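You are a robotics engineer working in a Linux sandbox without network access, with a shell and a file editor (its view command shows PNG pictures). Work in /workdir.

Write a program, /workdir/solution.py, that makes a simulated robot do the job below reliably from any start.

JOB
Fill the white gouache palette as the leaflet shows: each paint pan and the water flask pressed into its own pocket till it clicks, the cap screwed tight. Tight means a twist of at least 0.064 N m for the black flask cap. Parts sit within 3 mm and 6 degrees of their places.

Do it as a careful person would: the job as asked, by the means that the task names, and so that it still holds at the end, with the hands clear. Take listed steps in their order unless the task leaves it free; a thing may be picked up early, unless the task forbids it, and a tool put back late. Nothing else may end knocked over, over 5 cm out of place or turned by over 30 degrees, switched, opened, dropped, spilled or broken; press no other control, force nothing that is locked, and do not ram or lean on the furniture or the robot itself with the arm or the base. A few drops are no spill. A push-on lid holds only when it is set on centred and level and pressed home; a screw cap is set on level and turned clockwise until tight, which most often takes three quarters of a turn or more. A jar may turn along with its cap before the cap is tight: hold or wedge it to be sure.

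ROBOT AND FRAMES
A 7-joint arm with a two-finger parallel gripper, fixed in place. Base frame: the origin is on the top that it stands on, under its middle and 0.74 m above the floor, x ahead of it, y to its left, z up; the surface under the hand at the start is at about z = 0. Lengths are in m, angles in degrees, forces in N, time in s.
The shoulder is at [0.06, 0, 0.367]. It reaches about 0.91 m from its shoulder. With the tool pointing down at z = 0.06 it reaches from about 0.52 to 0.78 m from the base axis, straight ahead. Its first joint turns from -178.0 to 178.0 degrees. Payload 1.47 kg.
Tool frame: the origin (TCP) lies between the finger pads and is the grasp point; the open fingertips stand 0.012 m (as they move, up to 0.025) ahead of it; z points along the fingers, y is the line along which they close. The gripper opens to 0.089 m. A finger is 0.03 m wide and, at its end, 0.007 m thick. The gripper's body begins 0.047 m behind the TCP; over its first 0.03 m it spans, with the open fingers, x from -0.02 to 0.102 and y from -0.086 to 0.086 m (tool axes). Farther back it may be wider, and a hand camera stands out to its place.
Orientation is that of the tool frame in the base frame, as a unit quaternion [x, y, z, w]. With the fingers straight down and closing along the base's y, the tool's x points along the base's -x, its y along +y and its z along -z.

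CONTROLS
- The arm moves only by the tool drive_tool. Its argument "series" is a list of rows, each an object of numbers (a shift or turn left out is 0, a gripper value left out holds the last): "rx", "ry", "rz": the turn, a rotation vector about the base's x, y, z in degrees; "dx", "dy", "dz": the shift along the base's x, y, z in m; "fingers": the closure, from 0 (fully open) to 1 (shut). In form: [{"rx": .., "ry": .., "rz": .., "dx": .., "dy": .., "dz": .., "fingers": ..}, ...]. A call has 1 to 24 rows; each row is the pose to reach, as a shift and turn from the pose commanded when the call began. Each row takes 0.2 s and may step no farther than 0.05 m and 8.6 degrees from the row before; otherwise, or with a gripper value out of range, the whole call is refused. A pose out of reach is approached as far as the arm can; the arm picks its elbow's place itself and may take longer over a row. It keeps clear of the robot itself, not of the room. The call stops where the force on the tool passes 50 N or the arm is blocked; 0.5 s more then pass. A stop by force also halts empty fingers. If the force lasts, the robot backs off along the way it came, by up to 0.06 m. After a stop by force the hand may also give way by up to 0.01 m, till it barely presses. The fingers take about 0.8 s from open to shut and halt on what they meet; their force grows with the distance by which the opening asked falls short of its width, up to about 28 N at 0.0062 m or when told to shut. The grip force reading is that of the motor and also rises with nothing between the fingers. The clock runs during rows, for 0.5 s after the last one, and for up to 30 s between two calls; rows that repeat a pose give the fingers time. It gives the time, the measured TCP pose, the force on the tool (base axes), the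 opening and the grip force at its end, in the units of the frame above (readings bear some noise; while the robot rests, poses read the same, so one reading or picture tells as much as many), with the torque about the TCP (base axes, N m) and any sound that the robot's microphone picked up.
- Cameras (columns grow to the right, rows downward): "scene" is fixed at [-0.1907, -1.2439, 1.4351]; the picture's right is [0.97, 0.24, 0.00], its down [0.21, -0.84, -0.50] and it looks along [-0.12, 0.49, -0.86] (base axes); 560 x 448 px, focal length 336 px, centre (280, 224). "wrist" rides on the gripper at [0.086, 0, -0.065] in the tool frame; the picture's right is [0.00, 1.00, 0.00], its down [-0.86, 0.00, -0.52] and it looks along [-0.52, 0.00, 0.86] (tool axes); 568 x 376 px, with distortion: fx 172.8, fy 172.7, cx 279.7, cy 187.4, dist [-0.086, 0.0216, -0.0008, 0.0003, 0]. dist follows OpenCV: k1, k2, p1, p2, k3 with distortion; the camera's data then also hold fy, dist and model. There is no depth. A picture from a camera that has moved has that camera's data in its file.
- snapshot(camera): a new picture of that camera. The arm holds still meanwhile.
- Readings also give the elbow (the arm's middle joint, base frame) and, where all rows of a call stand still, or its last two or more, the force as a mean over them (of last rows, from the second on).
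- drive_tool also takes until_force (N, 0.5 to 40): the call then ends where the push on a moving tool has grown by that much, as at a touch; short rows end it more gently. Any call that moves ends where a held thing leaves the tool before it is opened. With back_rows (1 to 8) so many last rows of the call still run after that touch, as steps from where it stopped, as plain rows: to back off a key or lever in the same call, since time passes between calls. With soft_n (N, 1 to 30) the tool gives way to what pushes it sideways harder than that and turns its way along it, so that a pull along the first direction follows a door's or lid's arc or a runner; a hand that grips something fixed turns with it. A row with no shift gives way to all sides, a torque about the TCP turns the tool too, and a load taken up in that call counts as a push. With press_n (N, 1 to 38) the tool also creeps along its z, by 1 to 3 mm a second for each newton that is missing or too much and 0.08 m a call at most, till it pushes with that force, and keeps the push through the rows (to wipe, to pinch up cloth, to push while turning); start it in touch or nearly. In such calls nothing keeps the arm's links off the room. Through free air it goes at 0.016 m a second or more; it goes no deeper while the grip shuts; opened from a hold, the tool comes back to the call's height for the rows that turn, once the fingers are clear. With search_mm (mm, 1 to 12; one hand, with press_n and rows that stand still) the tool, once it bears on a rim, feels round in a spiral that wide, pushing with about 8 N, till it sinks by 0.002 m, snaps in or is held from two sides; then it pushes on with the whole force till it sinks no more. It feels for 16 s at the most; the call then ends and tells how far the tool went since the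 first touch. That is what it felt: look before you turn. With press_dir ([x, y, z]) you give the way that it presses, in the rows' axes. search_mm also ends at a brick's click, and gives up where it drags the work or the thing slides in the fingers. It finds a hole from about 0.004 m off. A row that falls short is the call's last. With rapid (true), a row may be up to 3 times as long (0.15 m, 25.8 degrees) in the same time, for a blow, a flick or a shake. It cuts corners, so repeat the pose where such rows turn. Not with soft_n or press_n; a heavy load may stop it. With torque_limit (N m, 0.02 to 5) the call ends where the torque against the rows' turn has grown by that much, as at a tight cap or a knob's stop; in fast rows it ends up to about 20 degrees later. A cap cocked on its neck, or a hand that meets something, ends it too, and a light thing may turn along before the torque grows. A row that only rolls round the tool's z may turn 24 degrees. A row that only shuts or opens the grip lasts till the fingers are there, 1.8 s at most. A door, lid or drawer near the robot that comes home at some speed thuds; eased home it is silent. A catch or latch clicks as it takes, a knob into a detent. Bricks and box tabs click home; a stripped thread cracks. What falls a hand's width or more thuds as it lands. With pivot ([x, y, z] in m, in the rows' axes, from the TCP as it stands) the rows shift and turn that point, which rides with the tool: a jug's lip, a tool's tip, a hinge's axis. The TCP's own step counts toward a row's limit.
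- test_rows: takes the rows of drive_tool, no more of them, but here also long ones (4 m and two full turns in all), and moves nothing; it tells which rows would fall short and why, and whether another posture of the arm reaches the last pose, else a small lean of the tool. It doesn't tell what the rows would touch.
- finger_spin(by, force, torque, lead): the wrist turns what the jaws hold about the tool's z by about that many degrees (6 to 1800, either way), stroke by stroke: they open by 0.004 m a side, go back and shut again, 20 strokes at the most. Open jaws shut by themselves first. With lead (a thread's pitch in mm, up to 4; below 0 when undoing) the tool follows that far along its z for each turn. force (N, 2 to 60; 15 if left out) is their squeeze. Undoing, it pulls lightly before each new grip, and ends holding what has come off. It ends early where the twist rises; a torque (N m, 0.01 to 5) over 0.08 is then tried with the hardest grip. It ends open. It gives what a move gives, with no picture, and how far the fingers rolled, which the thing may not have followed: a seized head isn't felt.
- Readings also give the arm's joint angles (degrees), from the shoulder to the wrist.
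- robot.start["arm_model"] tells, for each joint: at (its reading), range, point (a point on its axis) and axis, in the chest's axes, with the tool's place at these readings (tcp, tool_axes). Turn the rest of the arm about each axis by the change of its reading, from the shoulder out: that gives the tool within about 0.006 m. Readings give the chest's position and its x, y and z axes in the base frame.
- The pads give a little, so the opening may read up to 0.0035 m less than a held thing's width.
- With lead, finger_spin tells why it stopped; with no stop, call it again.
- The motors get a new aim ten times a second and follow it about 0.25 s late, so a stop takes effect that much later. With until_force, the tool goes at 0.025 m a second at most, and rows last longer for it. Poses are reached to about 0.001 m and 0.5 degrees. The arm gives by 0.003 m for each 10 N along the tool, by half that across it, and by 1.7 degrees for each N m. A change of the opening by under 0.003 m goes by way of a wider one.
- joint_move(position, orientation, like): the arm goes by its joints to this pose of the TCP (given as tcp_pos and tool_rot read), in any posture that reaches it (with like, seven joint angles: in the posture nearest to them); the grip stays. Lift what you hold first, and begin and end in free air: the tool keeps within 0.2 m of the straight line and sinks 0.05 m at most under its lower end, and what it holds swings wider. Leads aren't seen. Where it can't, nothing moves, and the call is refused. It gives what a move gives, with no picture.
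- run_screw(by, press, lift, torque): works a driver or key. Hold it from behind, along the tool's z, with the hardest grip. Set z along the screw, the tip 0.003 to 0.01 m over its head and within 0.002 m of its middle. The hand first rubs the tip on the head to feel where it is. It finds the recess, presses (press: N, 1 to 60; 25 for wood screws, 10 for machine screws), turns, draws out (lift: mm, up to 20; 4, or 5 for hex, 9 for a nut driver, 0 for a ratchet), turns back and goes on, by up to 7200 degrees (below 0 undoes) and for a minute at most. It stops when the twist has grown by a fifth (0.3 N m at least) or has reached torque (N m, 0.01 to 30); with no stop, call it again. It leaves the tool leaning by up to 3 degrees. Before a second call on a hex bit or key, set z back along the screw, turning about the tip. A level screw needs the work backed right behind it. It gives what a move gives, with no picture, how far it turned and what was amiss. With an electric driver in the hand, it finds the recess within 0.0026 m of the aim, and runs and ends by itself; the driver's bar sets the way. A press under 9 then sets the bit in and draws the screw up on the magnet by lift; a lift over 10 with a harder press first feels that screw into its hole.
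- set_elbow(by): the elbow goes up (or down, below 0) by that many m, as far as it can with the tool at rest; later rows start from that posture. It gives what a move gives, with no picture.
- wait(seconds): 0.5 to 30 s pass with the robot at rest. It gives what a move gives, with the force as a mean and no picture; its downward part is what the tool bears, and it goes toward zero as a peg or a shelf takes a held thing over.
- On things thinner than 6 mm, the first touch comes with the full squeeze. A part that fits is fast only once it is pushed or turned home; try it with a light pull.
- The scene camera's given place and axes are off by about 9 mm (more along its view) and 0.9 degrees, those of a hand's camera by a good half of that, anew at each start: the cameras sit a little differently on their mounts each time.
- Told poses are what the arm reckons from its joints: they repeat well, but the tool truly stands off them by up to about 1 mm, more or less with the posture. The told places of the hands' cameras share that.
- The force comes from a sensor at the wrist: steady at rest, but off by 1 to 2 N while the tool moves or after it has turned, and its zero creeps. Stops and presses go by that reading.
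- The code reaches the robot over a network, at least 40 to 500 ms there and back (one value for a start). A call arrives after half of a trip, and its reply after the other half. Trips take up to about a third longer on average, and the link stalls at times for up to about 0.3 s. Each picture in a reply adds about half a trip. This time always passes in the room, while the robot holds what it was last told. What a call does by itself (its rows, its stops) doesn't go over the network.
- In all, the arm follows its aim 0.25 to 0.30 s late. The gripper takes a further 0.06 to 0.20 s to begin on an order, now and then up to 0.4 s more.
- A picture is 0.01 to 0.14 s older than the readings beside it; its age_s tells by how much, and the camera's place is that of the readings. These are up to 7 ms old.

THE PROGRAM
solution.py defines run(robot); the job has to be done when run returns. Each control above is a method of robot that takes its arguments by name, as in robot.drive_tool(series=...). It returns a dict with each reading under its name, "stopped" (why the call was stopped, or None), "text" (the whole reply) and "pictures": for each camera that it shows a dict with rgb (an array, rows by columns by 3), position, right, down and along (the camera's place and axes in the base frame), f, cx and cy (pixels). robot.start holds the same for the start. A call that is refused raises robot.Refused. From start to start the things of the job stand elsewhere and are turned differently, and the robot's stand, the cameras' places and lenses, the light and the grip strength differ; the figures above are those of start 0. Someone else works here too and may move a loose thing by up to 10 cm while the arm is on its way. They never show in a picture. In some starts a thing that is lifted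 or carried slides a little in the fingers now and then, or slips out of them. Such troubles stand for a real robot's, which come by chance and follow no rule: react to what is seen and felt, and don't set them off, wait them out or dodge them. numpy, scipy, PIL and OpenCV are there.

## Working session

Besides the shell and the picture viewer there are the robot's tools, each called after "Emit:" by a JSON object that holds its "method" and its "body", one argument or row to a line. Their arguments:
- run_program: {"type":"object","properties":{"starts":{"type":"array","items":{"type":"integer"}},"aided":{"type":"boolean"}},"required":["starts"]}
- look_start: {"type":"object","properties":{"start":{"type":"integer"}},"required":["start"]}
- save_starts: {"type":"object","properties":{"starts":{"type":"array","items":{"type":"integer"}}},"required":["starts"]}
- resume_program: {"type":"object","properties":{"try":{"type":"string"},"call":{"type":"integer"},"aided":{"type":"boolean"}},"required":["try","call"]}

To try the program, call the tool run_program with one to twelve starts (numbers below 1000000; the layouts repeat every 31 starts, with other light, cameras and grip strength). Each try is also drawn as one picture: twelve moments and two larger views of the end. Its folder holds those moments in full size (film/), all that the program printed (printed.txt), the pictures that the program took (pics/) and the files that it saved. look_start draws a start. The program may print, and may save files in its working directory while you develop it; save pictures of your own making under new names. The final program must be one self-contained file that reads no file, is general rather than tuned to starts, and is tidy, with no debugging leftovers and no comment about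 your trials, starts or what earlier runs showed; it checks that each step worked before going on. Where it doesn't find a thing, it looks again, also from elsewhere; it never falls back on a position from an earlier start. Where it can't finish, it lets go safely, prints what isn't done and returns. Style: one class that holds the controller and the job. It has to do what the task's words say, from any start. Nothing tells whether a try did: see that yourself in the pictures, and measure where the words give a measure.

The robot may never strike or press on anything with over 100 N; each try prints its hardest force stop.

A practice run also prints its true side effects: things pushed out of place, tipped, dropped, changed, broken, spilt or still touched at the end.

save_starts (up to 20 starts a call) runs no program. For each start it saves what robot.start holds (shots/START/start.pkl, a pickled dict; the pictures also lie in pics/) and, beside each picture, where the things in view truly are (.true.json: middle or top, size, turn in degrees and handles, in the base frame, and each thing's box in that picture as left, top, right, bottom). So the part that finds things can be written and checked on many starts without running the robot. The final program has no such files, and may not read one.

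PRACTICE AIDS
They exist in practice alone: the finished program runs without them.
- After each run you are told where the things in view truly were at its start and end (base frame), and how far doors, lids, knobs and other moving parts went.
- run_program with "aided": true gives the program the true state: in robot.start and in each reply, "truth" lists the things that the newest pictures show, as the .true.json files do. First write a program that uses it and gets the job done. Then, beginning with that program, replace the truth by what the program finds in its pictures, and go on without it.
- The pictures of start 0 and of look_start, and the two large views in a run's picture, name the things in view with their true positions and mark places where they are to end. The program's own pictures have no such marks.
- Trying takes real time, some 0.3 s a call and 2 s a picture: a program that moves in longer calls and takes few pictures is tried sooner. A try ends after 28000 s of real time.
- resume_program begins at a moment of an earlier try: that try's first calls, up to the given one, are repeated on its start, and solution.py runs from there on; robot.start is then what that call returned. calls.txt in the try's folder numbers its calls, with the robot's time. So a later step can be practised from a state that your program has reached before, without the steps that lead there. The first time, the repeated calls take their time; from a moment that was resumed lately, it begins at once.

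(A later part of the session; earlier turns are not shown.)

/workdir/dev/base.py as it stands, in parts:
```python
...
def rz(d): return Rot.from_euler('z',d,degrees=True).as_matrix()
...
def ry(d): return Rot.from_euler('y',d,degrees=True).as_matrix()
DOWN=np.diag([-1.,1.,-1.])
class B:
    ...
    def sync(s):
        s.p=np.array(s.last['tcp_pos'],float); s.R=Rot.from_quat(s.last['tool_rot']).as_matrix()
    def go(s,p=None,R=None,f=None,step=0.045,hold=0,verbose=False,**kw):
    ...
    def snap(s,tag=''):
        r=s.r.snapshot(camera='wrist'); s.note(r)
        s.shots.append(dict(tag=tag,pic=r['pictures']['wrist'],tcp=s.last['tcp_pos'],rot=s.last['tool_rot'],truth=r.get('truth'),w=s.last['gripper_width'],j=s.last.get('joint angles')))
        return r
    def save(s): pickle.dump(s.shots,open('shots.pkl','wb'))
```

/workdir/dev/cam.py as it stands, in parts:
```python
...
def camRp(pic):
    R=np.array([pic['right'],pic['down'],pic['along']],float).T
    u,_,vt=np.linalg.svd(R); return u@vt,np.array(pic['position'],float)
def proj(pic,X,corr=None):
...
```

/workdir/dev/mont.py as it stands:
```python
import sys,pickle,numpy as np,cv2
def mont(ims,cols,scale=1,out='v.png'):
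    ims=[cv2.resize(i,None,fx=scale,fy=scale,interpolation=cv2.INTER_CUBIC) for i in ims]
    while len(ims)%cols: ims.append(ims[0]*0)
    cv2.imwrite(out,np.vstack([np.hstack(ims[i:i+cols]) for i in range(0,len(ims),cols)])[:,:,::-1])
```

View /workdir/v.png

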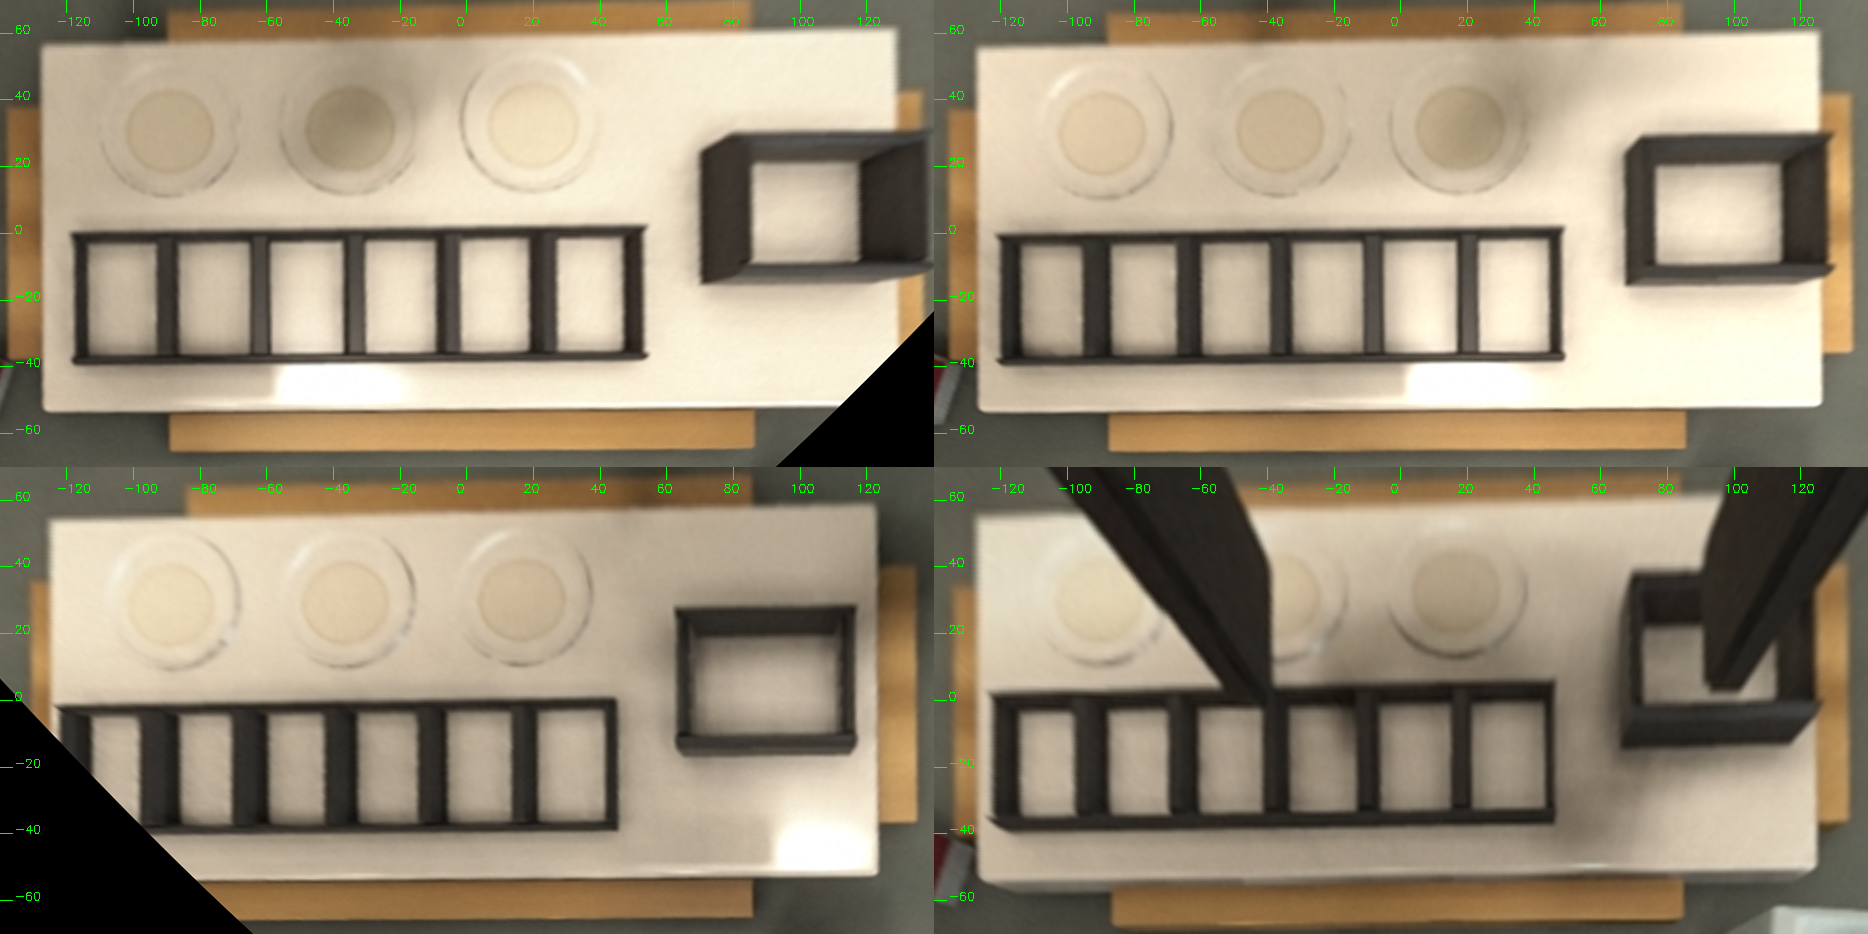

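```bash
cd /workdir; cat >> dev/base.py <<'E'
def wrap(a): return (a+180)%360-180
def split(R):
    z=-R[:,2]; ax=np.cross([0,0,1.],z); n=np.linalg.norm(ax)
    t=ax/n*np.arctan2(n,z[2]) if n>1e-9 else np.zeros(3)
    Y=Rot.from_rotvec(-t).as_matrix()@R@DOWN
    return t,np.degrees(np.arctan2(Y[1,0],Y[0,0]))
def azi(p): return np.degrees(np.arctan2(p[1],p[0]))
def wrist_angle(p,R): return wrap(azi(p-0.25*R[:,2])-split(R)[1]+180)
def fly(s,p,R,f=None):
    p=np.array(p,float)
    t0,y0=split(s.R); t1,y1=split(R)
    w0=wrist_angle(s.p,s.R); j=s.last['joint angles'][6]; w0=j+wrap(w0-j); w1=wrist_angle(p,R)
    dy=wrap(azi(p-0.25*R[:,2])-azi(s.p-0.25*s.R[:,2]))-(w1-w0)
    n=max(1,int(np.ceil(max(np.linalg.norm(p-s.p)/0.045,np.hypot(abs(dy),np.degrees(np.linalg.norm(t1-t0)))/8.))))
    path=[(s.p+(p-s.p)*a,Rot.from_rotvec(t0+(t1-t0)*a).as_matrix()@rz(y0+dy*a)@DOWN) for a in np.arange(1,n+1)/n]
    if f is not None: s.fing=f
    for i in range(0,n,20):
        rows=[dict(zip(('dx','dy','dz','rx','ry','rz'),map(float,np.r_[q-s.p,Rot.from_matrix(Q@s.R.T).as_rotvec(degrees=True)])),fingers=float(s.fing)) for q,Q in path[i:i+20]]
        s.last=s.r.drive_tool(series=rows); s.p,s.R=path[i:i+20][-1]
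        if s.last['stopped']: print('STOP',s.last['stopped']); s.sync(); return False
    e=np.linalg.norm(s.p-s.last['tcp_pos'])
    if e>0.003: print('SHORT',e,s.last['text']); s.sync(); return False
    return True
B.fly=fly
def aim(target,yaw,dist,tilt=0,off=0):
    "tool pose whose camera sees target at dist; tilt>0 turns the camera towards the vertical"
    R=rz(yaw)@DOWN@ry(tilt)
    a=np.radians(31.2-off); d=R@np.array([-np.sin(a),0,np.cos(a)])
    return np.array(target)-d*dist-R@np.array([0.086,0,-0.065]),R
E
cat > dev/e2.py <<'E'
def run(robot):
    b=B(robot)
    T=b.truth; pal=T['white gouache palette']; P=rz(pal['yaw']); c=np.array(pal['centre'])*[1,1,0]
    W=lambda u,v,z: c+P@np.array([u,v,z])
    for f in (0.25,0.5,0.6,0.75,1,0):
        r=b.go(f=f); print(f,r['gripper_width'],r['grip_force'],r['t']); 
        if f in (0.6,1): b.snap('fing')
    for tgt in ([.84,0,.03],[.78,0,.03],[.3,0,.03],[.25,0,.03],[.2,0.1,.03],[.6,-.6,.03]):
        d=np.array(tgt)-b.p
        r=robot.test_rows(series=[dict(dx=0,dy=0,dz=0,rz=90),dict(dx=d[0],dy=d[1],dz=0,rz=150),dict(dx=d[0],dy=d[1],dz=d[2],rz=150)]); print(tgt,r)
    for yaw in (90,135,180,220,250,290,330,0+360):
        for u,dist in ((-0.03,0.17),(0.06,0.14)):
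            p,R=aim(W(u,-0.01,0.02),pal['yaw']+yaw,dist,0,10)
            if abs(wrist_angle(p,R))>168: continue
            b.fly(p,R); b.snap('pal'); print(yaw,wrist_angle(p,R),b.last['joint angles'])
    p,R=aim(W(-.03,-.02,.02),pal['yaw']+90,0.13,-25,10); b.fly(p,R); b.snap('pal')
    p,R=aim(W(0.08,0,.02),pal['yaw']+90,0.13,-25,10); b.fly(p,R); b.snap('pal')
    for n in ('orange paint pan','water flask','black flask cap','red paint pan'):
        t=T[n]
        for yaw,tilt in ((90,0),(150,0),(90,-30)):
            p,R=aim(t['centre'],pal['yaw']+yaw,0.15,tilt,10)
            if n=='water flask': p,R=aim(t['centre'],pal['yaw']+yaw,0.18,tilt,10)
            b.fly([b.p[0],b.p[1],0.14],b.R); b.fly([p[0],p[1],0.14],R); b.fly(p,R); b.snap(n)
    b.fly([b.p[0],b.p[1],0.2],b.R)
    b.save()
E
cat dev/base.py dev/e2.py > solution.py
```

```text
(no output)
```

Emit:
{"method": "run_program", "body": {
  "starts": [0],
  "aided": true
}}

```text
start 0: the program ran to its end; ended at 106 s after 100 calls; force stops 0; side effects: none; picture: runs/005_start0/film.png
truly, at the start (base frame, m): yellow paint pan middle [0.321, -0.153, 0.016], turned 95.0 degrees; orange paint pan middle [0.332, -0.656, 0.016], turned 58.0 degrees; red paint pan middle [0.286, -0.303, 0.016], turned -20.0 degrees; blue paint pan middle [0.405, -0.184, 0.016], turned 121.0 degrees; green paint pan middle [0.239, -0.71, 0.016], turned 14.0 degrees; brown paint pan middle [0.279, -0.109, 0.007], turned 11.0 degrees; water flask middle [0.232, -0.565, 0.035], turned -4.0 degrees; black flask cap middle [0.238, -0.655, 0.017], turned 166.0 degrees; white gouache palette middle [0.33, -0.46, 0.02], turned -90.0 degrees; gouache work board middle [0.33, -0.46, 0.008], turned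 -90.0 degrees; gouache set leaflet middle [0.576, -0.419, 0.133], turned -89.0 degrees
truly, at the end (base frame, m): yellow paint pan middle [0.321, -0.153, 0.016], turned 95.0 degrees; orange paint pan middle [0.332, -0.656, 0.016], turned 58.0 degrees; red paint pan middle [0.286, -0.303, 0.016], turned -20.0 degrees; blue paint pan middle [0.405, -0.184, 0.016], turned 121.0 degrees; green paint pan middle [0.239, -0.71, 0.016], turned 14.0 degrees; brown paint pan middle [0.279, -0.109, 0.007], turned 11.0 degrees; water flask middle [0.232, -0.565, 0.035], turned -4.0 degrees; black flask cap middle [0.238, -0.655, 0.017], turned 166.0 degrees; white gouache palette middle [0.33, -0.46, 0.02], turned -90.0 degrees; gouache work board middle [0.33, -0.46, 0.008], turned -90.0 degrees; gouache set leaflet middle [0.576, -0.419, 0.133], turned -89.0 degrees; teal t-shirt middle [0.478, 0.054, 0.036], its own corners (two of the hem, then the upper outer ends) [[0.469, 0.072, 0.025], [0.463, 0.052, 0.005], [0.538, 0.035, 0.005], [0.373, 0.03, 0.012]], the middle of its top edge [0.474, -0.008, 0.005], 19% lying open; sample basket middle [0.47, 0.05, 0.03], turned -90.0 degrees
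4], 'yaw': 58.0, 'tilt': 0, 'foot_top_z': [0.009, 0.023]}, {'name': 'red paint pan', 'centre': [0.286, -0.303, 0.016], 'size': [0.02, 0.032, 0.014], 'yaw': -20.0, 'tilt': 0, 'foot_top_z': [0.009, 0.023]}, {'name': 'blue paint pan', 'centre': [0.405, -0.184, 0.016], 'size': [0.02, 0.032, 0.014], 'yaw': 121.0, 'tilt': 0, 'foot_top_z': [0.009, 0.023]}, {'name': 'green paint pan', 'centre': [0.239, -0.71, 0.016], 'size': [0.02, 0.032, 0.014], 'yaw': 14.0, 'tilt': 0, 'foot_top_z': [0.009, 0.023]}, {'name': 'brown paint pan', 'centre': [0.279, -0.109, 0.007], 'size': [0.02, 0.032, 0.014], 'yaw': 11.0, 'tilt': 0, 'foot_top_z': [0.0, 0.014]}, {'name': 'water flask', 'centre': [0.232, -0.565, 0.035], 'size': [0.04, 0.03, 0.052], 'yaw': -4.0, 'tilt': 0, 'foot_top_z': [0.009, 0.061]}, {'name': 'black flask cap', 'centre': [0.238, -0.655, 0.017], 'size': [0.03, 0.03, 0.015], 'yaw': 166.0, 'tilt': 0, 'foot_top_z': [0.009, 0.024]}, {'name': 'white gouache palette', 'centre': [0.33, -0.46, 0.02], 'size': [0.25, 0.11, 0.021], 'yaw': -90.0, 'tilt': 0, 'foot_top_z': [0.009, 0.03]}, {'name': 'gouache work board', 'centre': [0.33, -0.46, 0.008], 'size': [0.62, 0.25, 0.015], 'yaw': -90.0, 'tilt': 0, 'foot_top_z': [0.0, 0.015]}, {'name': 'gouache set leaflet', 'centre': [0.576, -0.419, 0.133], 'size': [0.42, 0.193, 0.265], 'yaw': -89.0, 'tilt': 0, 'foot_top_z': [0.0, 0.265]}], 'pictures': {}}
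90 128.70234231856625 [-56.7, 28.1, 0.1, 117.7, -0.2, 34.3, 123.5]
90 124.34904367894399 [-60.6, 43.9, 0.3, 95.4, -0.3, 40.8, 119.8]
135 84.26534918413006 [-66.7, 25.9, 10.4, 122.4, -8.7, 32.2, 84.9]
135 79.87693821045531 [-68.8, 40.2, 9.5, 103.0, -10.0, 37.7, 81.3]
180 38.28034517014564 [-79.2, 25.1, 21.3, 125.6, -17.3, 31.8, 45.0]
180 33.43682402498763 [-78.2, 38.2, 17.2, 108.4, -18.1, 36.0, 40.4]
220 -3.5041159752277338 [-89.0, 26.3, 28.9, 126.0, -23.7, 32.7, 7.4]
220 -8.90640706047455 [-86.9, 39.5, 23.8, 108.6, -25.2, 37.1, 2.3]
250 -34.84173160775342 [-95.8, 28.7, 34.5, 124.4, -28.9, 34.6, -20.5]
250 -40.55098975933953 [-93.7, 42.8, 30.2, 105.8, -32.0, 40.2, -25.2]
290 -75.88706158633141 [-101.9, 33.7, 40.8, 120.3, -36.0, 38.5, -56.9]
290 -81.67868896529865 [-98.0, 48.4, 36.0, 99.1, -38.1, 45.4, -63.5]
330 -115.70656687202359 [-106.6, 40.2, 47.9, 115.6, -44.0, 43.8, -91.7]
330 -121.23194193178836 [-99.8, 55.1, 42.3, 91.8, -44.9, 51.5, -100.4]
360 -144.85317099545654 [-108.5, 44.8, 52.4, 112.8, -49.0, 47.8, -118.3]
360 -150.04989288769292 [-99.1, 58.6, 45.4, 87.8, -48.1, 54.7, -128.5]
```

```bash
cd /workdir; sed "s/'truth'.*//" runs/005_start0/printed.txt | head -14 | cut -c1-1200
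python3 - <<'E'
import sys; sys.path.insert(0,'dev')
from mont import *; from cam import *; from base import rz
S=pickle.load(open('runs/005_start0/shots.pkl','rb'))
ims=[]
for s in S:
    if s['tag'] in ('pal','fing'): continue
    t=[t for t in s['truth'] if t['name']==s['tag']][0]
    x,y=proj(s['pic'],t['centre']).astype(int); h=45
    ims.append(s['pic']['rgb'][y-h:y+h,x-h:x+h])
mont([ims[i] for i in (0,1,2,9,10,11,3,4,5,6,7,8)],6,3.5)
mont([s['pic']['rgb'] for s in S if s['tag']=='fing']+[s['pic']['rgb'] for s in S if s['tag']=='pal'][2::4],3,1,'v2.png')
E
```

```text
0.25 0.0667 0.0 1.2
0.5 0.0441 0.1 2.5
0.6 0.0359 0.1 3.5
0.75 0.0218 0.0 5.0
1 0.0 22.7 6.2
0 0.0889 0.0 8.2
[0.84, 0, 0.03] {'stopped': None, 'text': 'would fall short: row 2, 3 (row 2: the arm is stretched; short by 0.107 m and 10.0 degrees; no clear posture reaches the last pose from here)', 'would fall short': 'row 2, 3 (row 2: the arm is stretched; short by 0.107 m and 10.0 degrees; no clear posture reaches the last pose from here)', 
[0.78, 0, 0.03] {'stopped': None, 'text': 'would fall short: row 2, 3 (row 2: the arm is stretched; short by 0.039 m and 4.0 degrees; another posture of the arm reaches the last pose)', 'would fall short': 'row 2, 3 (row 2: the arm is stretched; short by 0.039 m and 4.0 degrees; another posture of the arm reaches the last pose)', 
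[0.3, 0, 0.03] {'stopped': None, 'text': 'every row is in reach', 'every row is in reach': '', 
[0.25, 0, 0.03] {'stopped': None, 'text': 'every row is in reach', 'every row is in reach': '', 
[0.2, 0.1, 0.03] {'stopped': None, 'text': "would fall short: row 3 (row 3: the arm would meet the robot's body; short by 0.106 m and 0.0 degrees; another posture of the arm reaches the last pose)", 'would fall short': "row 3 (row 3: the arm would meet the robot's body; short by 0.106 m and 0.0 degrees; another posture of the arm reaches the last pose)", 
[0.6, -0.6, 0.03] {'stopped': None, 'text': 'would fall short: row 2, 3 (row 2: the arm is stretched; short by 0.121 m and 16.0 degrees; no clear posture reaches the last pose from here)', 'would fall short': 'row 2, 3 (row 2: the arm is stretched; short by 0.121 m and 16.0 degrees; no clear posture reaches the last pose from here)', 
90 128.70234231856625 [-56.7, 28.1, 0.1, 117.7, -0.2, 34.3, 123.5]
90 124.34904367894399 [-60.6, 43.9, 0.3, 95.4, -0.3, 40.8, 119.8]
```

View /workdir/v.png

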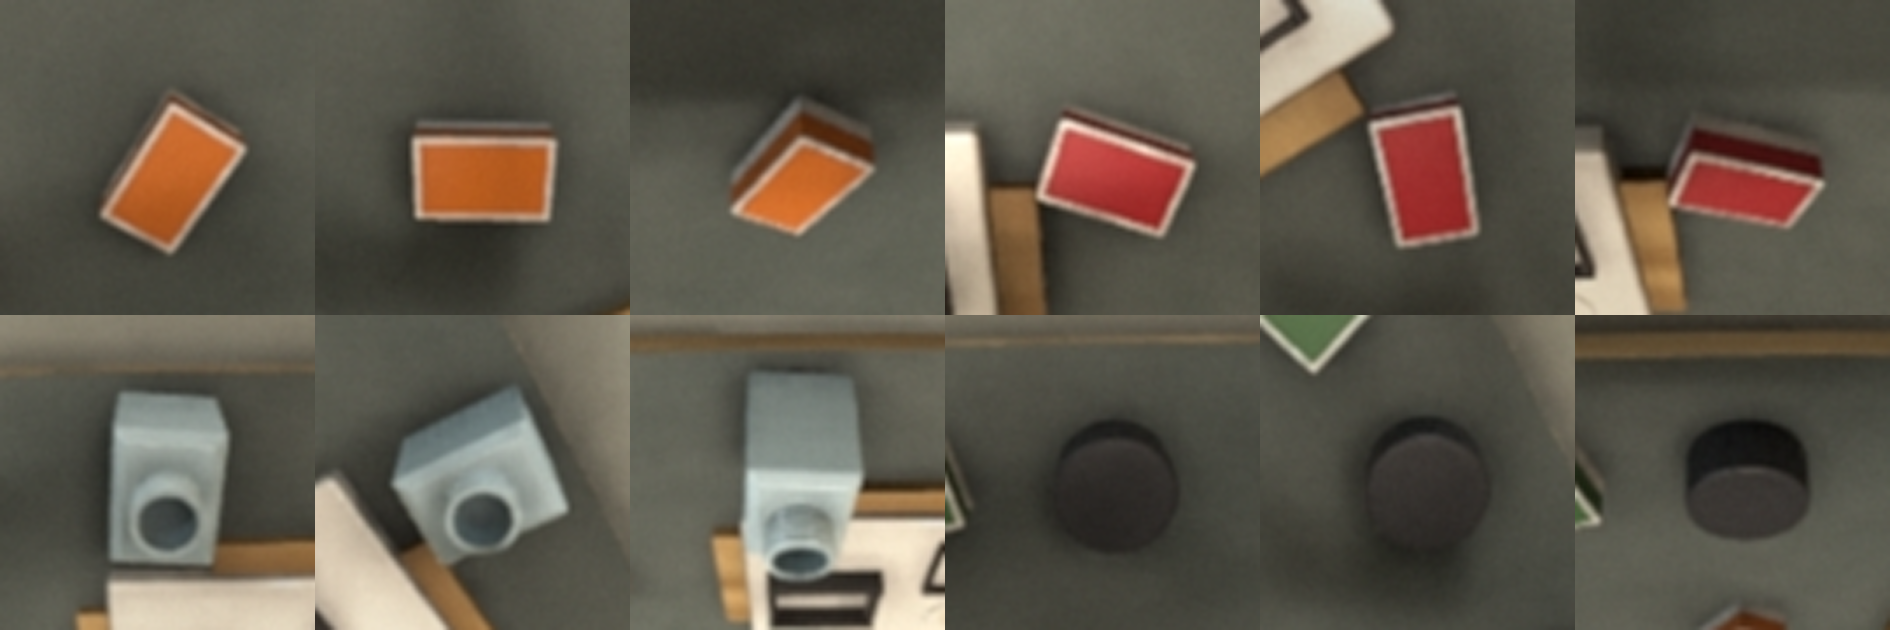

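View /workdir/v2.png

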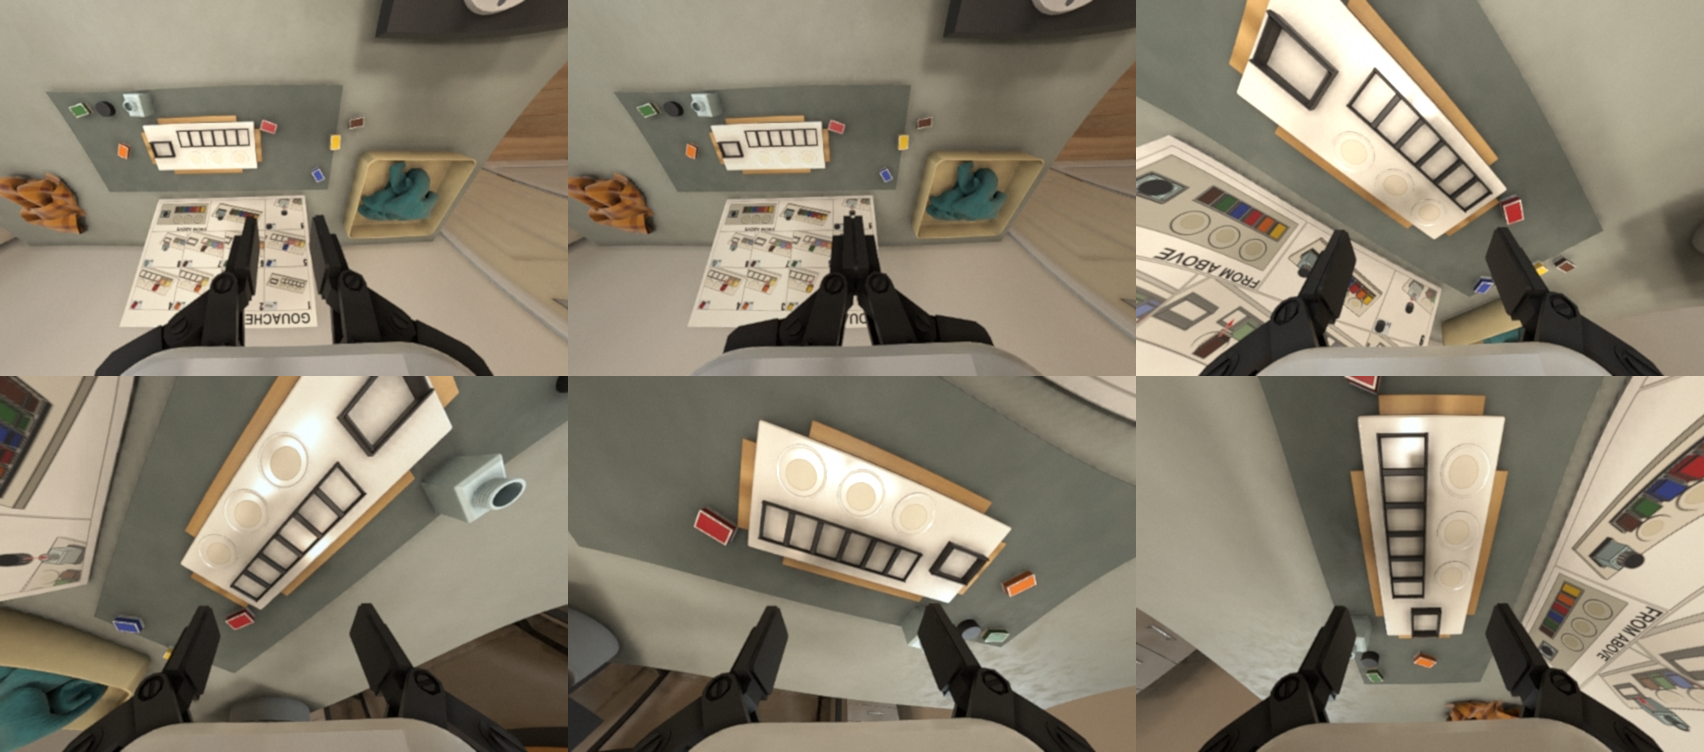

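```bash
cd /workdir; cat > dev/palfit0.py <<'E'
import sys; sys.path.insert(0,'dev')
from mont import *; from cam import *; from base import rz
from scipy.optimize import least_squares
from scipy.ndimage import map_coordinates
S=[s for s in pickle.load(open('runs/005_start0/shots.pkl','rb'))+pickle.load(open('runs/004_start0/shots.pkl','rb')) if s['tag']=='pal']
D=dict(z0=17,h=6,H=13,u0=-103,pitch=27,v0=-20,a0=10.3,b0=16.3,a1=11,b1=17,A=13.5,Bo=19,fu=90,fv=4,fa0=20.3,fb0=15.3,fa1=21.5,fb1=16.5,fA=24,fB=19,pa=125,pb=55,dx=0,dy=0,dyaw=0,bias=0,cx=0,cy=0,cz=0,r1=0,r2=0,r3=0)
names=list(D); c=np.array([.33,-.46,0])
def edges(d,cam):
    out=[]
    def rect(cu,cv,lo,hi,z0,z1,inner,n=(3,5)):
        for ax in (0,1):
            for sg in (-1,1):
                nrm=np.zeros(3); nrm[ax]=sg*(-1 if inner else 1)
                ce=np.array([cu,cv,0.])
                pl=ce.copy(); pl[ax]+=sg*lo[ax]; pl[2]=z0
                ph=ce.copy(); ph[ax]+=sg*hi[ax]; ph[2]=z1
                sl=lambda p: (p-cam)@nrm/(cam[2]-p[2])
                p=pl if sl(pl)>sl(ph) else ph
                for t in np.linspace(-1,1,n[1-ax])*(.4 if inner else .85):
                    q=p.copy(); q[1-ax]+=t*lo[1-ax]; e=np.zeros(3); e[1-ax]=1
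                    out.append(np.r_[q,e,nrm])
    for i in range(6): rect(d['u0']+i*d['pitch'],d['v0'],(d['a0'],d['b0']),(d['a1'],d['b1']),d['z0'],d['z0']+d['h'],True)
    o=(d['A']+2.5*d['pitch'],d['Bo']); rect(d['u0']+2.5*d['pitch'],d['v0'],o,o,d['z0'],d['z0']+d['h'],False,(20,5))
    rect(d['fu'],d['fv'],(d['fa0'],d['fb0']),(d['fa1'],d['fb1']),d['z0'],d['z0']+d['H'],True,(5,5))
    o=(d['fA'],d['fB']); rect(d['fu'],d['fv'],o,o,d['z0'],d['z0']+d['H'],False,(6,6))
    k=len(out)
    o=(d['pa'],d['pb']); rect(0,0,o,o,d['z0']-.001,d['z0'],False,(20,8))
    out=np.array(out); out[k:,6:]*=-1
    vis=np.ones(len(out),bool); vis[k:]=((cam-out[k:,:3])*out[k:,6:]).sum(1)>0
    return out,vis
def model(x,s):
    d=dict(zip(names,x)); P=rz(-90+d['dyaw']); cc=c+np.array([d['dx'],d['dy'],0])*1e-3
    corr=np.r_[np.array([d['cx'],d['cy'],d['cz']])*1e-3,np.radians([d['r1'],d['r2'],d['r3']])]
    R,p=camRp(s['pic']); cam=P.T@(p+R@corr[:3]-cc)*1e3
    E,vis=edges(d,cam); f=lambda X: proj(s['pic'],X*1e-3@P.T+cc,corr)
    a=f(E[:,:3]); t=f(E[:,:3]+E[:,3:6])-a; n=np.c_[-t[:,1],t[:,0]]; n/=np.linalg.norm(n,axis=1)[:,None]
    n*=np.sign(((f(E[:,:3]+E[:,6:])-a)*n).sum(1))[:,None]
    return a+n*d['bias'],n,vis
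x=np.array([D[k] for k in names],float); x0=x.copy()
for it,(rng,free) in enumerate([(6,names[-6:]),(4,names[-6:]),(3,names),(2,names),(2,names),(1.5,names)]):
    obs=[]
    for s in S:
        g=s['pic']['rgb'].astype(float).mean(2); a,n,vis=model(x,s)
        o=np.arange(-rng-1,rng+1.01,.25); q=a[:,None]+n[:,None]*o[None,:,None]
        pr=map_coordinates(g,[q[...,1],q[...,0]],order=3,mode='nearest')
        gr=pr[:,4:]-pr[:,:-4]; k=gr[:,1:-1].argmax(1)+1; i=np.arange(len(k))
        den=gr[i,k-1]-2*gr[i,k]+gr[i,k+1]; off=o[k+2]+.25*np.clip(.5*(gr[i,k-1]-gr[i,k+1])/np.minimum(den,-1e-6),-1,1)
        ok=vis&(gr[i,k]>20)&(abs(off)<rng)&(a[:,0]>5)&(a[:,0]<562)&(a[:,1]>5)&(a[:,1]<215)
        obs.append((a+n*off[:,None],n,ok))
    idx=[names.index(k) for k in free]
    def res(y):
        z=x.copy(); z[idx]=y
        return np.concatenate([((model(z,s)[0]-q)*n).sum(1)[ok] for s,(q,n,ok) in zip(S,obs)]+[(z-x0)*.02])
    r=least_squares(res,x[idx],loss='soft_l1',f_scale=.3,diff_step=None,max_nfev=8); x[idx]=r.x
    print(it,len(r.fun),np.median(abs(r.fun)),np.std(r.fun))
print({k:round(float(v),2) for k,v in zip(names,x)})
for s,(q,n,ok) in zip(S,obs):
    e=((model(x,s)[0]-q)*n).sum(1); print(np.round(np.linalg.lstsq(n[ok],e[ok],rcond=None)[0],2),end=' ')
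E
time python3 dev/palfit0.py
```

```text
0 3811 1.5178680758268517 2.1604729040737953
1 3594 1.4655931861191482 1.9584016590717457
2 3040 0.37788305857267607 0.7346920562250376
3 3674 0.17445918662994275 0.3081355140974292
4 3973 0.18129591569149403 0.30862816977433244
5 4031 0.17961065642305413 0.30311334377964577
{'z0': 19.63, 'h': 4.04, 'H': 10.17, 'u0': -100.17, 'pitch': 27.01, 'v0': -21.79, 'a0': 10.54, 'b0': 16.63, 'a1': 10.46, 'b1': 16.33, 'A': 13.26, 'Bo': 19.16, 'fu': 91.78, 'fv': 0.16, 'fa0': 20.65, 'fb0': 15.64, 'fa1': 20.91, 'fb1': 15.61, 'fA': 24.35, 'fB': 19.31, 'pa': 124.1, 'pb': 54.26, 'dx': 0.37, 'dy': -0.07, 'dyaw': 0.01, 'bias': -0.32, 'cx': -3.55, 'cy': -1.75, 'cz': -0.38, 'r1': -0.12, 'r2': 0.43, 'r3': 0.72}
[0.28 0.12] [-0.16 -0.04] [-0.03 -0.07] [-0.14  0.03] [0.   0.03] [-0.2  -0.11] [0.36 0.1 ] [-0.01  0.06] [0.24 0.08] [-0.14 -0.12] [0.05 0.16] [-0.17  0.1 ] [ 0.12 -0.05] [-0.29  0.08] [ 0.2  -0.27] [ 0.07 -0.63] [ 0.06 -0.31] [0.08 0.12] [0.06 0.18] [-0.07 -0.11] [ 0.04 -0.05] [-0.17 -0.15] 
real	0m35.827s
user	0m38.581s
sys	0m0.104s
```

```bash
cd /workdir; cat >> dev/base.py <<'E'
def show(b,tag):
    r=b.last; print(tag,'p',r['tcp_pos'],'F',r['force'],'T',r['wrist_torque'],'w',r['gripper_width'],r['grip_force'],'stop',r['stopped'],{k:v for k,v in r.items() if k not in ('stopped','text','t','tcp_pos','tool_rot','force','wrist_torque','gripper_width','grip_force','joint angles','elbow','chest position','chest axes','truth','pictures') and 'joints allow' not in k})
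def pickyaw(p,ys): return min(ys,key=lambda y: abs(wrist_angle(np.array(p),rz(y)@DOWN)))
E
cat > dev/e3.py <<'E'
def run(robot):
    b=B(robot)
    T=dict(b.truth); pal=T['white gouache palette']; P=rz(pal['yaw']); c=np.array(pal['centre'])*[1,1,0]
    W=lambda u,v,z: c+P@np.array([u,v,z])
    Z=np.array([0,0,1.])
    def pick(n,w,depth,ys):
        t=T[n]; p=np.array(t['centre']); p[2]=t['foot_top_z'][1]-depth+0.0245
        R=rz(pickyaw(p,[t['yaw']+y for y in ys]))@DOWN
        b.fly([b.p[0],b.p[1],0.12],b.R); b.fly([p[0],p[1],0.12],R,f=1-(w+0.016)/0.0889); b.go(p,step=0.03); b.go(f=1); show(b,'grip '+n)
        b.go([p[0],p[1],0.12]); b.snap('held '+n)
    def tr(n): 
        t=b.truth[n]; print('   truth',np.round(P.T@(np.array(t['centre'])-c),4),t.get('yaw'),t.get('tilt'),{k:v for k,v in t.items() if k not in ('name','centre','size','yaw','tilt','box')})
    for i,(n,du,dv) in enumerate((('yellow',0,0),('orange',0.001,0),('red',0,0.0015),('blue',0.002,0.002))):
        n+=' paint pan'
        pick(n,0.032,0.007,(0,180))
        p=W(-0.1+0.027*i+du,-0.022+dv,0.034-0.007+0.0245); R=rz(pal['yaw']+180)@DOWN
        b.fly([p[0],p[1],0.12],R); b.go(p+0.008*Z); b.snap('above'); tr(n); show(b,'above')
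        b.go(p-0.004*Z,step=0.001,until_force=3); show(b,'touch'); b.snap('touch'); tr(n)
        if i==3:
            b.last=robot.drive_tool(series=[dict(dz=0)]*4,press_n=20,search_mm=4); b.sync(); show(b,'search'); print(b.last['text'])
        else:
          for k in range(4):
            b.go(p-0.010*Z,step=0.001,until_force=6); show(b,'push')
            if b.last['force'][2]>25: break
        b.snap('pushed'); tr(n)
        b.go(b.p+0.004*Z,f=1); show(b,'pull')
        b.go(f=0.5); b.go(b.p+0.03*Z); b.snap('released'); tr(n)
    n='water flask'
    pick(n,0.03,0.052-0.024,(0,180))
    p=W(0.092,0,0.02+0.024+0.0245); R=rz(pal['yaw']+180)@DOWN
    b.fly([p[0],p[1],0.12],R); b.go(p+0.014*Z); b.snap('above'); tr(n); show(b,'above')
    b.go(p-0.004*Z,step=0.001,until_force=3); show(b,'touch'); b.snap('touch'); tr(n)
    for k in range(4):
        b.go(p-0.010*Z,step=0.001,until_force=6); show(b,'push')
        if b.last['force'][2]>25: break
    b.snap('pushed'); tr(n)
    b.go(b.p+0.004*Z,f=1); show(b,'pull')
    b.go(f=0.4); b.go(b.p+0.06*Z); b.snap('released'); tr(n)
    n='black flask cap'
    pick(n,0.03,0.010,(0,90,180,270))
    p=W(0.092,0,0.072+0.015-0.010+0.0245); R=rz(pickyaw(p,[0,90,180,270]))@DOWN
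    b.fly([p[0],p[1],0.13],R); b.go(p+0.004*Z); b.snap('above'); tr(n); show(b,'above')
    b.go(p-0.014*Z,step=0.001,until_force=3); show(b,'touch'); b.snap('touch'); tr(n)
    b.last=robot.finger_spin(by=720,force=20,torque=0.08,lead=3); b.sync(); show(b,'spin'); print(b.last['text']); b.snap('spun'); tr(n)
    b.fing=0.4; b.go(b.p+0.06*Z); b.snap('released')
    b.save()
E
cat dev/base.py dev/e3.py > solution.py
```

```text
(no output)
```

Emit:
{"method": "run_program", "body": {
  "starts": [0],
  "aided": true
}}

```text
start 0: the program ran to its end; ended at 187 s after 112 calls; force stops 0; side effects: none; picture: runs/006_start0/film.png
truly, at the start (base frame, m): yellow paint pan middle [0.321, -0.153, 0.016], turned 95.0 degrees; orange paint pan middle [0.332, -0.656, 0.016], turned 58.0 degrees; red paint pan middle [0.286, -0.303, 0.016], turned -20.0 degrees; blue paint pan middle [0.405, -0.184, 0.016], turned 121.0 degrees; green paint pan middle [0.239, -0.71, 0.016], turned 14.0 degrees; brown paint pan middle [0.279, -0.109, 0.007], turned 11.0 degrees; water flask middle [0.232, -0.565, 0.035], turned -4.0 degrees; black flask cap middle [0.238, -0.655, 0.017], turned 166.0 degrees; white gouache palette middle [0.33, -0.46, 0.02], turned -90.0 degrees; gouache work board middle [0.33, -0.46, 0.008], turned -90.0 degrees; gouache set leaflet middle [0.576, -0.419, 0.133], turned -89.0 degrees
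truly, at the end (base frame, m): yellow paint pan middle [0.308, -0.36, 0.027], turned 90.0 degrees; orange paint pan middle [0.308, -0.387, 0.027], turned 90.0 degrees; red paint pan middle [0.308, -0.414, 0.027], turned -90.0 degrees; blue paint pan middle [0.309, -0.44, 0.027], turned 90.0 degrees; green paint pan middle [0.239, -0.71, 0.016], turned 14.0 degrees; brown paint pan middle [0.279, -0.109, 0.007], turned 11.0 degrees; water flask middle [0.331, -0.551, 0.045], turned -89.0 degrees; black flask cap middle [0.331, -0.551, 0.067], turned -177.0 degrees; white gouache palette middle [0.331, -0.46, 0.02], turned -90.0 degrees; gouache work board middle [0.33, -0.46, 0.008], turned -90.0 degrees; gouache set leaflet middle [0.576, -0.419, 0.133], turned -89.0 degrees
e tool changed by as much as was asked; the commanded pose now lies on the row's line, as far along as the tool got
push p [0.3297, -0.5518, 0.0687] F [0.5, 0.3, 0.2] T [-0.02, 0.19, -0.09] w 0.03 28.2 stop stopped in row 4: the force on the tool changed by as much as was asked; the commanded pose now lies on the row's line, as far along as the tool got {'stopped in row 4': "the force on the tool changed by as much as was asked; the commanded pose now lies on the row's line, as far along as the tool got"}
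   truth [ 0.092 -0.     0.045] -90.0 0 {'foot_top_z': [0.019, 0.071]}
pull p [0.3307, -0.552, 0.072] F [-1.1, 3.9, -0.7] T [0.08, 0.03, -0.06] w 0.03 27.3 stop None {'heard': 'pop'}
   truth [ 0.091 -0.     0.046] -90.0 0 {'foot_top_z': [0.02, 0.072]}
grip black flask cap p [0.2388, -0.6553, 0.0385] F [-0.2, -0.3, -0.2] T [0.05, -0.02, 0.0] w 0.03 28.0 stop None {'mean force': [-0.12, -0.11, -0.23]}
   truth [0.092 0.001 0.084] -180.0 0 {'foot_top_z': [0.077, 0.092]}
above p [0.3309, -0.5529, 0.1068] F [0.1, -0.6, 0.0] T [0.08, 0.01, 0.0] w 0.03 28.0 stop None {}
STOP stopped in row 15: the force on the tool changed by as much as was asked; the commanded pose now lies on the row's line, as far along as the tool got
touch p [0.3308, -0.5525, 0.0937] F [0.4, 0.4, 0.6] T [-0.02, 0.06, -0.01] w 0.03 28.3 stop stopped in row 15: the force on the tool changed by as much as was asked; the commanded pose now lies on the row's line, as far along as the tool got {'stopped in row 15': "the force on the tool changed by as much as was asked; the commanded pose now lies on the row's line, as far along as the tool got"}
   truth [0.092 0.001 0.072] -180.0 0 {'foot_top_z': [0.064, 0.079]}
spin p [0.3308, -0.5511, 0.0895] F [-0.1, 0.1, -0.2] T [-0.01, -0.02, -0.01] w 0.0452 0.0 stop the twist at the wrist rose to the torque asked for {'mean force': [-0.15, 0.06, -0.19], 'fingers rolled': 701.0, 'strokes': 7}
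t: 185.9
tcp_pos: [0.3308, -0.5511, 0.0895]
tool_rot: [0.728, -0.686, 0.008, -0.003]
force: [-0.1, 0.1, -0.2]
mean force: [-0.15, 0.06, -0.19]
wrist_torque: [-0.01, -0.02, -0.01]
gripper_width: 0.0452
grip_force: 0.0
joint angles: [-53.6, 46.4, -12.5, 91.5, 14.3, 42.9, 13.8]
elbow: [0.1979, -0.2062, 0.5319]
chest position: [-0.0, -0.0, 0.3668]
chest axes: [[1.0, 0.0, 0.0], [0.0, 1.0, 0.0], [0.0, 0.0, 1.0]]
fingers rolled: 701.0
strokes: 7
stopped: the twist at the wrist rose to the torque asked for
   truth [0.091 0.001 0.067] -177.0 0 {'foot_top_z': [0.059, 0.074]}
```

```bash
cd /workdir; cat > dev/pp.sh <<'E'
sed "s/: the force on the tool changed by as much as was asked; the commanded pose now lies on the row's line, as far along as the tool got//g; s/'stopped in row [0-9]*': \"the force[^\"]*\"//; /^STOP stopped in row [0-9]*$/d" $1
E
sh dev/pp.sh runs/006_start0/printed.txt | cut -c1-260 | grep -v '^[a-z_ ]*: \[' | head -90
```

```text
grip yellow paint pan p [0.3203, -0.1537, 0.0404] F [1.6, -0.1, 1.0] T [0.0, 0.19, -0.03] w 0.032 28.0 stop None {'mean force': [1.46, -0.14, 0.92]}
   truth [-0.101 -0.022  0.032] 90.0 0 {'foot_top_z': [0.025, 0.039]}
above p [0.3075, -0.3603, 0.0591] F [1.4, -0.2, 0.2] T [0.02, 0.19, -0.01] w 0.032 27.9 stop None {}
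touch p [0.3077, -0.3608, 0.0533] F [0.0, -0.5, -1.0] T [0.01, -0.02, 0.01] w 0.032 27.9 stop stopped in row 9 {'heard': 'snap', }
   truth [-0.1   -0.022  0.026] 90.0 0 {'foot_top_z': [0.019, 0.033]}
push p [0.3077, -0.3608, 0.0533] F [-0.3, 0.0, 0.4] T [-0.03, -0.03, 0.01] w 0.032 27.9 stop stopped in row 5 {}
push p [0.3077, -0.3608, 0.0533] F [0.0, -0.5, 0.4] T [-0.06, 0.01, 0.01] w 0.032 27.8 stop stopped in row 4 {}
push p [0.3077, -0.3608, 0.0533] F [-0.2, -0.9, 0.3] T [-0.01, -0.02, 0.01] w 0.032 28.1 stop stopped in row 4 {}
push p [0.3078, -0.3607, 0.0533] F [-0.4, -0.8, 0.6] T [-0.03, -0.02, 0.0] w 0.032 27.5 stop stopped in row 4 {}
   truth [-0.1   -0.022  0.026] 90.0 0 {'foot_top_z': [0.019, 0.033]}
pull p [0.3083, -0.3599, 0.0564] F [-0.2, -0.1, -0.2] T [0.01, -0.03, 0.0] w 0.032 27.5 stop None {'heard': 'pop'}
   truth [-0.1   -0.022  0.027] 90.0 0 {'foot_top_z': [0.02, 0.034]}
grip orange paint pan p [0.3329, -0.6563, 0.0414] F [-0.5, 0.3, 1.3] T [-0.02, -0.04, 0.0] w 0.032 27.5 stop None {'mean force': [-0.5, 0.2, -0.01]}
   truth [-0.073 -0.021  0.034] 90.0 0 {'foot_top_z': [0.027, 0.041]}
above p [0.3089, -0.3871, 0.0593] F [0.0, 0.2, 0.1] T [-0.03, -0.01, 0.0] w 0.032 27.6 stop None {}
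touch p [0.3079, -0.3868, 0.0516] F [-0.4, 0.7, -2.1] T [-0.06, 0.01, 0.0] w 0.032 27.6 stop stopped in row 10 {'heard': 'snap', }
   truth [-0.073 -0.022  0.026] 90.0 0 {'foot_top_z': [0.019, 0.033]}
push p [0.308, -0.3869, 0.0516] F [-1.0, 1.1, -0.3] T [0.01, -0.03, -0.03] w 0.032 28.1 stop stopped in row 5 {}
push p [0.308, -0.3869, 0.0516] F [-0.7, 1.4, 0.3] T [-0.07, -0.05, -0.04] w 0.032 28.0 stop stopped in row 4 {}
push p [0.3079, -0.3869, 0.0516] F [-0.6, 0.5, 0.2] T [0.02, -0.05, -0.01] w 0.032 27.6 stop stopped in row 4 {}
push p [0.3079, -0.387, 0.0516] F [-0.3, 0.6, 0.3] T [-0.02, -0.03, 0.0] w 0.032 27.9 stop stopped in row 4 {}
   truth [-0.073 -0.022  0.026] 90.0 0 {'foot_top_z': [0.019, 0.033]}
pull p [0.3084, -0.3884, 0.0561] F [0.2, -0.2, -0.4] T [0.03, 0.03, 0.0] w 0.032 28.5 stop None {'heard': 'pop'}
   truth [-0.073 -0.022  0.027] 90.0 0 {'foot_top_z': [0.02, 0.034]}
grip red paint pan p [0.287, -0.3049, 0.042] F [0.6, -0.9, 3.9] T [-0.07, 0.06, -0.01] w 0.032 28.2 stop None {'mean force': [-0.35, -0.47, 4.2]}
   truth [-0.047 -0.019  0.034] -90.0 0 {'foot_top_z': [0.027, 0.041]}
above p [0.3107, -0.4149, 0.0601] F [0.1, -0.1, -0.2] T [0.01, 0.01, 0.0] w 0.032 27.6 stop None {}
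touch p [0.3104, -0.4149, 0.0565] F [-0.4, 0.1, -0.1] T [-0.03, 0.01, 0.0] w 0.032 27.9 stop stopped in row 7 {}
   truth [-0.046 -0.02   0.031] -90.0 0 {'foot_top_z': [0.024, 0.038]}
push p [0.3101, -0.4152, 0.0561] F [-0.8, -0.2, 0.9] T [0.0, 0.01, -0.01] w 0.032 27.6 stop stopped in row 5 {}
push p [0.3097, -0.4153, 0.0557] F [-1.2, -0.1, 0.3] T [0.0, 0.02, -0.01] w 0.032 28.1 stop stopped in row 5 {}
push p [0.3086, -0.4153, 0.0521] F [-2.8, -0.5, 0.4] T [0.04, -0.02, 0.01] w 0.032 27.5 stop stopped in row 8 {'heard': 'snap', }
push p [0.3086, -0.4153, 0.0521] F [-2.8, -0.2, 0.3] T [-0.06, 0.04, 0.03] w 0.032 28.0 stop stopped in row 4 {}
   truth [-0.046 -0.021  0.026] -90.0 0 {'foot_top_z': [0.019, 0.033]}
pull p [0.3106, -0.4147, 0.0561] F [-0.1, -0.2, 0.2] T [0.0, -0.01, -0.01] w 0.032 28.5 stop None {'heard': 'pop'}
   truth [-0.046 -0.022  0.027] -90.0 0 {'foot_top_z': [0.02, 0.034]}
grip blue paint pan p [0.4064, -0.1831, 0.0408] F [0.2, -0.1, 0.3] T [0.02, 0.03, -0.01] w 0.032 27.7 stop None {'mean force': [0.17, 0.04, 0.24]}
   truth [-0.018 -0.018  0.033] 90.0 1 {'foot_top_z': [0.026, 0.041]}
above p [0.3114, -0.4426, 0.0599] F [-0.2, 0.0, 0.3] T [-0.01, -0.02, 0.01] w 0.032 27.7 stop None {}
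touch p [0.3115, -0.4425, 0.057] F [-0.1, 0.0, 0.1] T [-0.01, -0.02, 0.0] w 0.032 27.5 stop stopped in row 5 {}
   truth [-0.018 -0.018  0.031] 90.0 1 {'foot_top_z': [0.024, 0.038]}
search p [0.3081, -0.4403, 0.052] F [0.1, -0.3, 0.7] T [0.02, -0.05, 0.01] w 0.032 27.8 stop stopped in row 4: it sank and bears again, or is held from two sides; the commanded pose is now the measured one {'mean force': [-1.23, 2.33, 8.24], 'the tool went sin
t: 85.7
gripper_width: 0.032
grip_force: 27.8
joints allow a turn about the tool's z of: [190.0, -250.0]
heard: snap
stopped in row 4: it sank and bears again, or is held from two sides; the commanded pose is now the measured one
   truth [-0.02  -0.022  0.026] 90.0 0 {'foot_top_z': [0.019, 0.033]}
pull p [0.3078, -0.4401, 0.0558] F [-0.2, -0.3, -0.2] T [0.05, -0.03, 0.0] w 0.032 28.0 stop None {'heard': 'pop'}
   truth [-0.02  -0.022  0.027] 90.0 0 {'foot_top_z': [0.02, 0.034]}
grip water flask p [0.2321, -0.5654, 0.0575] F [0.6, -0.4, 0.0] T [0.03, 0.06, -0.01] w 0.03 27.9 stop None {'mean force': [0.53, -0.35, 0.29]}
   truth [ 0.092 -0.     0.059] -90.0 1 {'foot_top_z': [0.033, 0.085]}
above p [0.33, -0.5519, 0.0823] F [-0.1, -0.1, -0.7] T [0.01, -0.01, 0.0] w 0.03 28.2 stop None {}
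touch p [0.3298, -0.5521, 0.0759] F [-0.3, 0.1, 0.2] T [0.01, 0.01, -0.01] w 0.03 27.7 stop stopped in row 9 {}
   truth [ 0.092 -0.     0.052] -90.0 1 {'foot_top_z': [0.026, 0.079]}
push p [0.3298, -0.5516, 0.0687] F [0.7, -0.2, 0.3] T [-0.01, 0.14, 0.0] w 0.03 28.1 stop stopped in row 12 {'heard': 'snap', }
push p [0.3297, -0.5517, 0.0687] F [0.6, 0.2, 0.3] T [-0.04, 0.24, -0.09] w 0.03 28.1 stop stopped in row 4 {}
push p [0.3297, -0.5518, 0.0687] F [0.7, 0.2, 0.2] T [-0.05, 0.24, -0.05] w 0.03 27.8 stop stopped in row 4 {}
push p [0.3297, -0.5518, 0.0687] F [0.5, 0.3, 0.2] T [-0.02, 0.19, -0.09] w 0.03 28.2 stop stopped in row 4 {}
   truth [ 0.092 -0.     0.045] -90.0 0 {'foot_top_z': [0.019, 0.071]}
pull p [0.3307, -0.552, 0.072] F [-1.1, 3.9, -0.7] T [0.08, 0.03, -0.06] w 0.03 27.3 stop None {'heard': 'pop'}
   truth [ 0.091 -0.     0.046] -90.0 0 {'foot_top_z': [0.02, 0.072]}
grip black flask cap p [0.2388, -0.6553, 0.0385] F [-0.2, -0.3, -0.2] T [0.05, -0.02, 0.0] w 0.03 28.0 stop None {'mean force': [-0.12, -0.11, -0.23]}
   truth [0.092 0.001 0.084] -180.0 0 {'foot_top_z': [0.077, 0.092]}
above p [0.3309, -0.5529, 0.1068] F [0.1, -0.6, 0.0] T [0.08, 0.01, 0.0] w 0.03 28.0 stop None {}
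touch p [0.3308, -0.5525, 0.0937] F [0.4, 0.4, 0.6] T [-0.02, 0.06, -0.01] w 0.03 28.3 stop stopped in row 15 {}
   truth [0.092 0.001 0.072] -180.0 0 {'foot_top_z': [0.064, 0.079]}
spin p [0.3308, -0.5511, 0.0895] F [-0.1, 0.1, -0.2] T [-0.01, -0.02, -0.01] w 0.0452 0.0 stop the twist at the wrist rose to the torque asked for {'mean force': [-0.15, 0.06, -0.19], 'fingers rolled': 701.0, 'strokes': 7}
t: 185.9
gripper_width: 0.0452
grip_force: 0.0
fingers rolled: 701.0
strokes: 7
stopped: the twist at the wrist rose to the torque asked for
   truth [0.091 0.001 0.067] -177.0 0 {'foot_top_z': [0.059, 0.074]}
```

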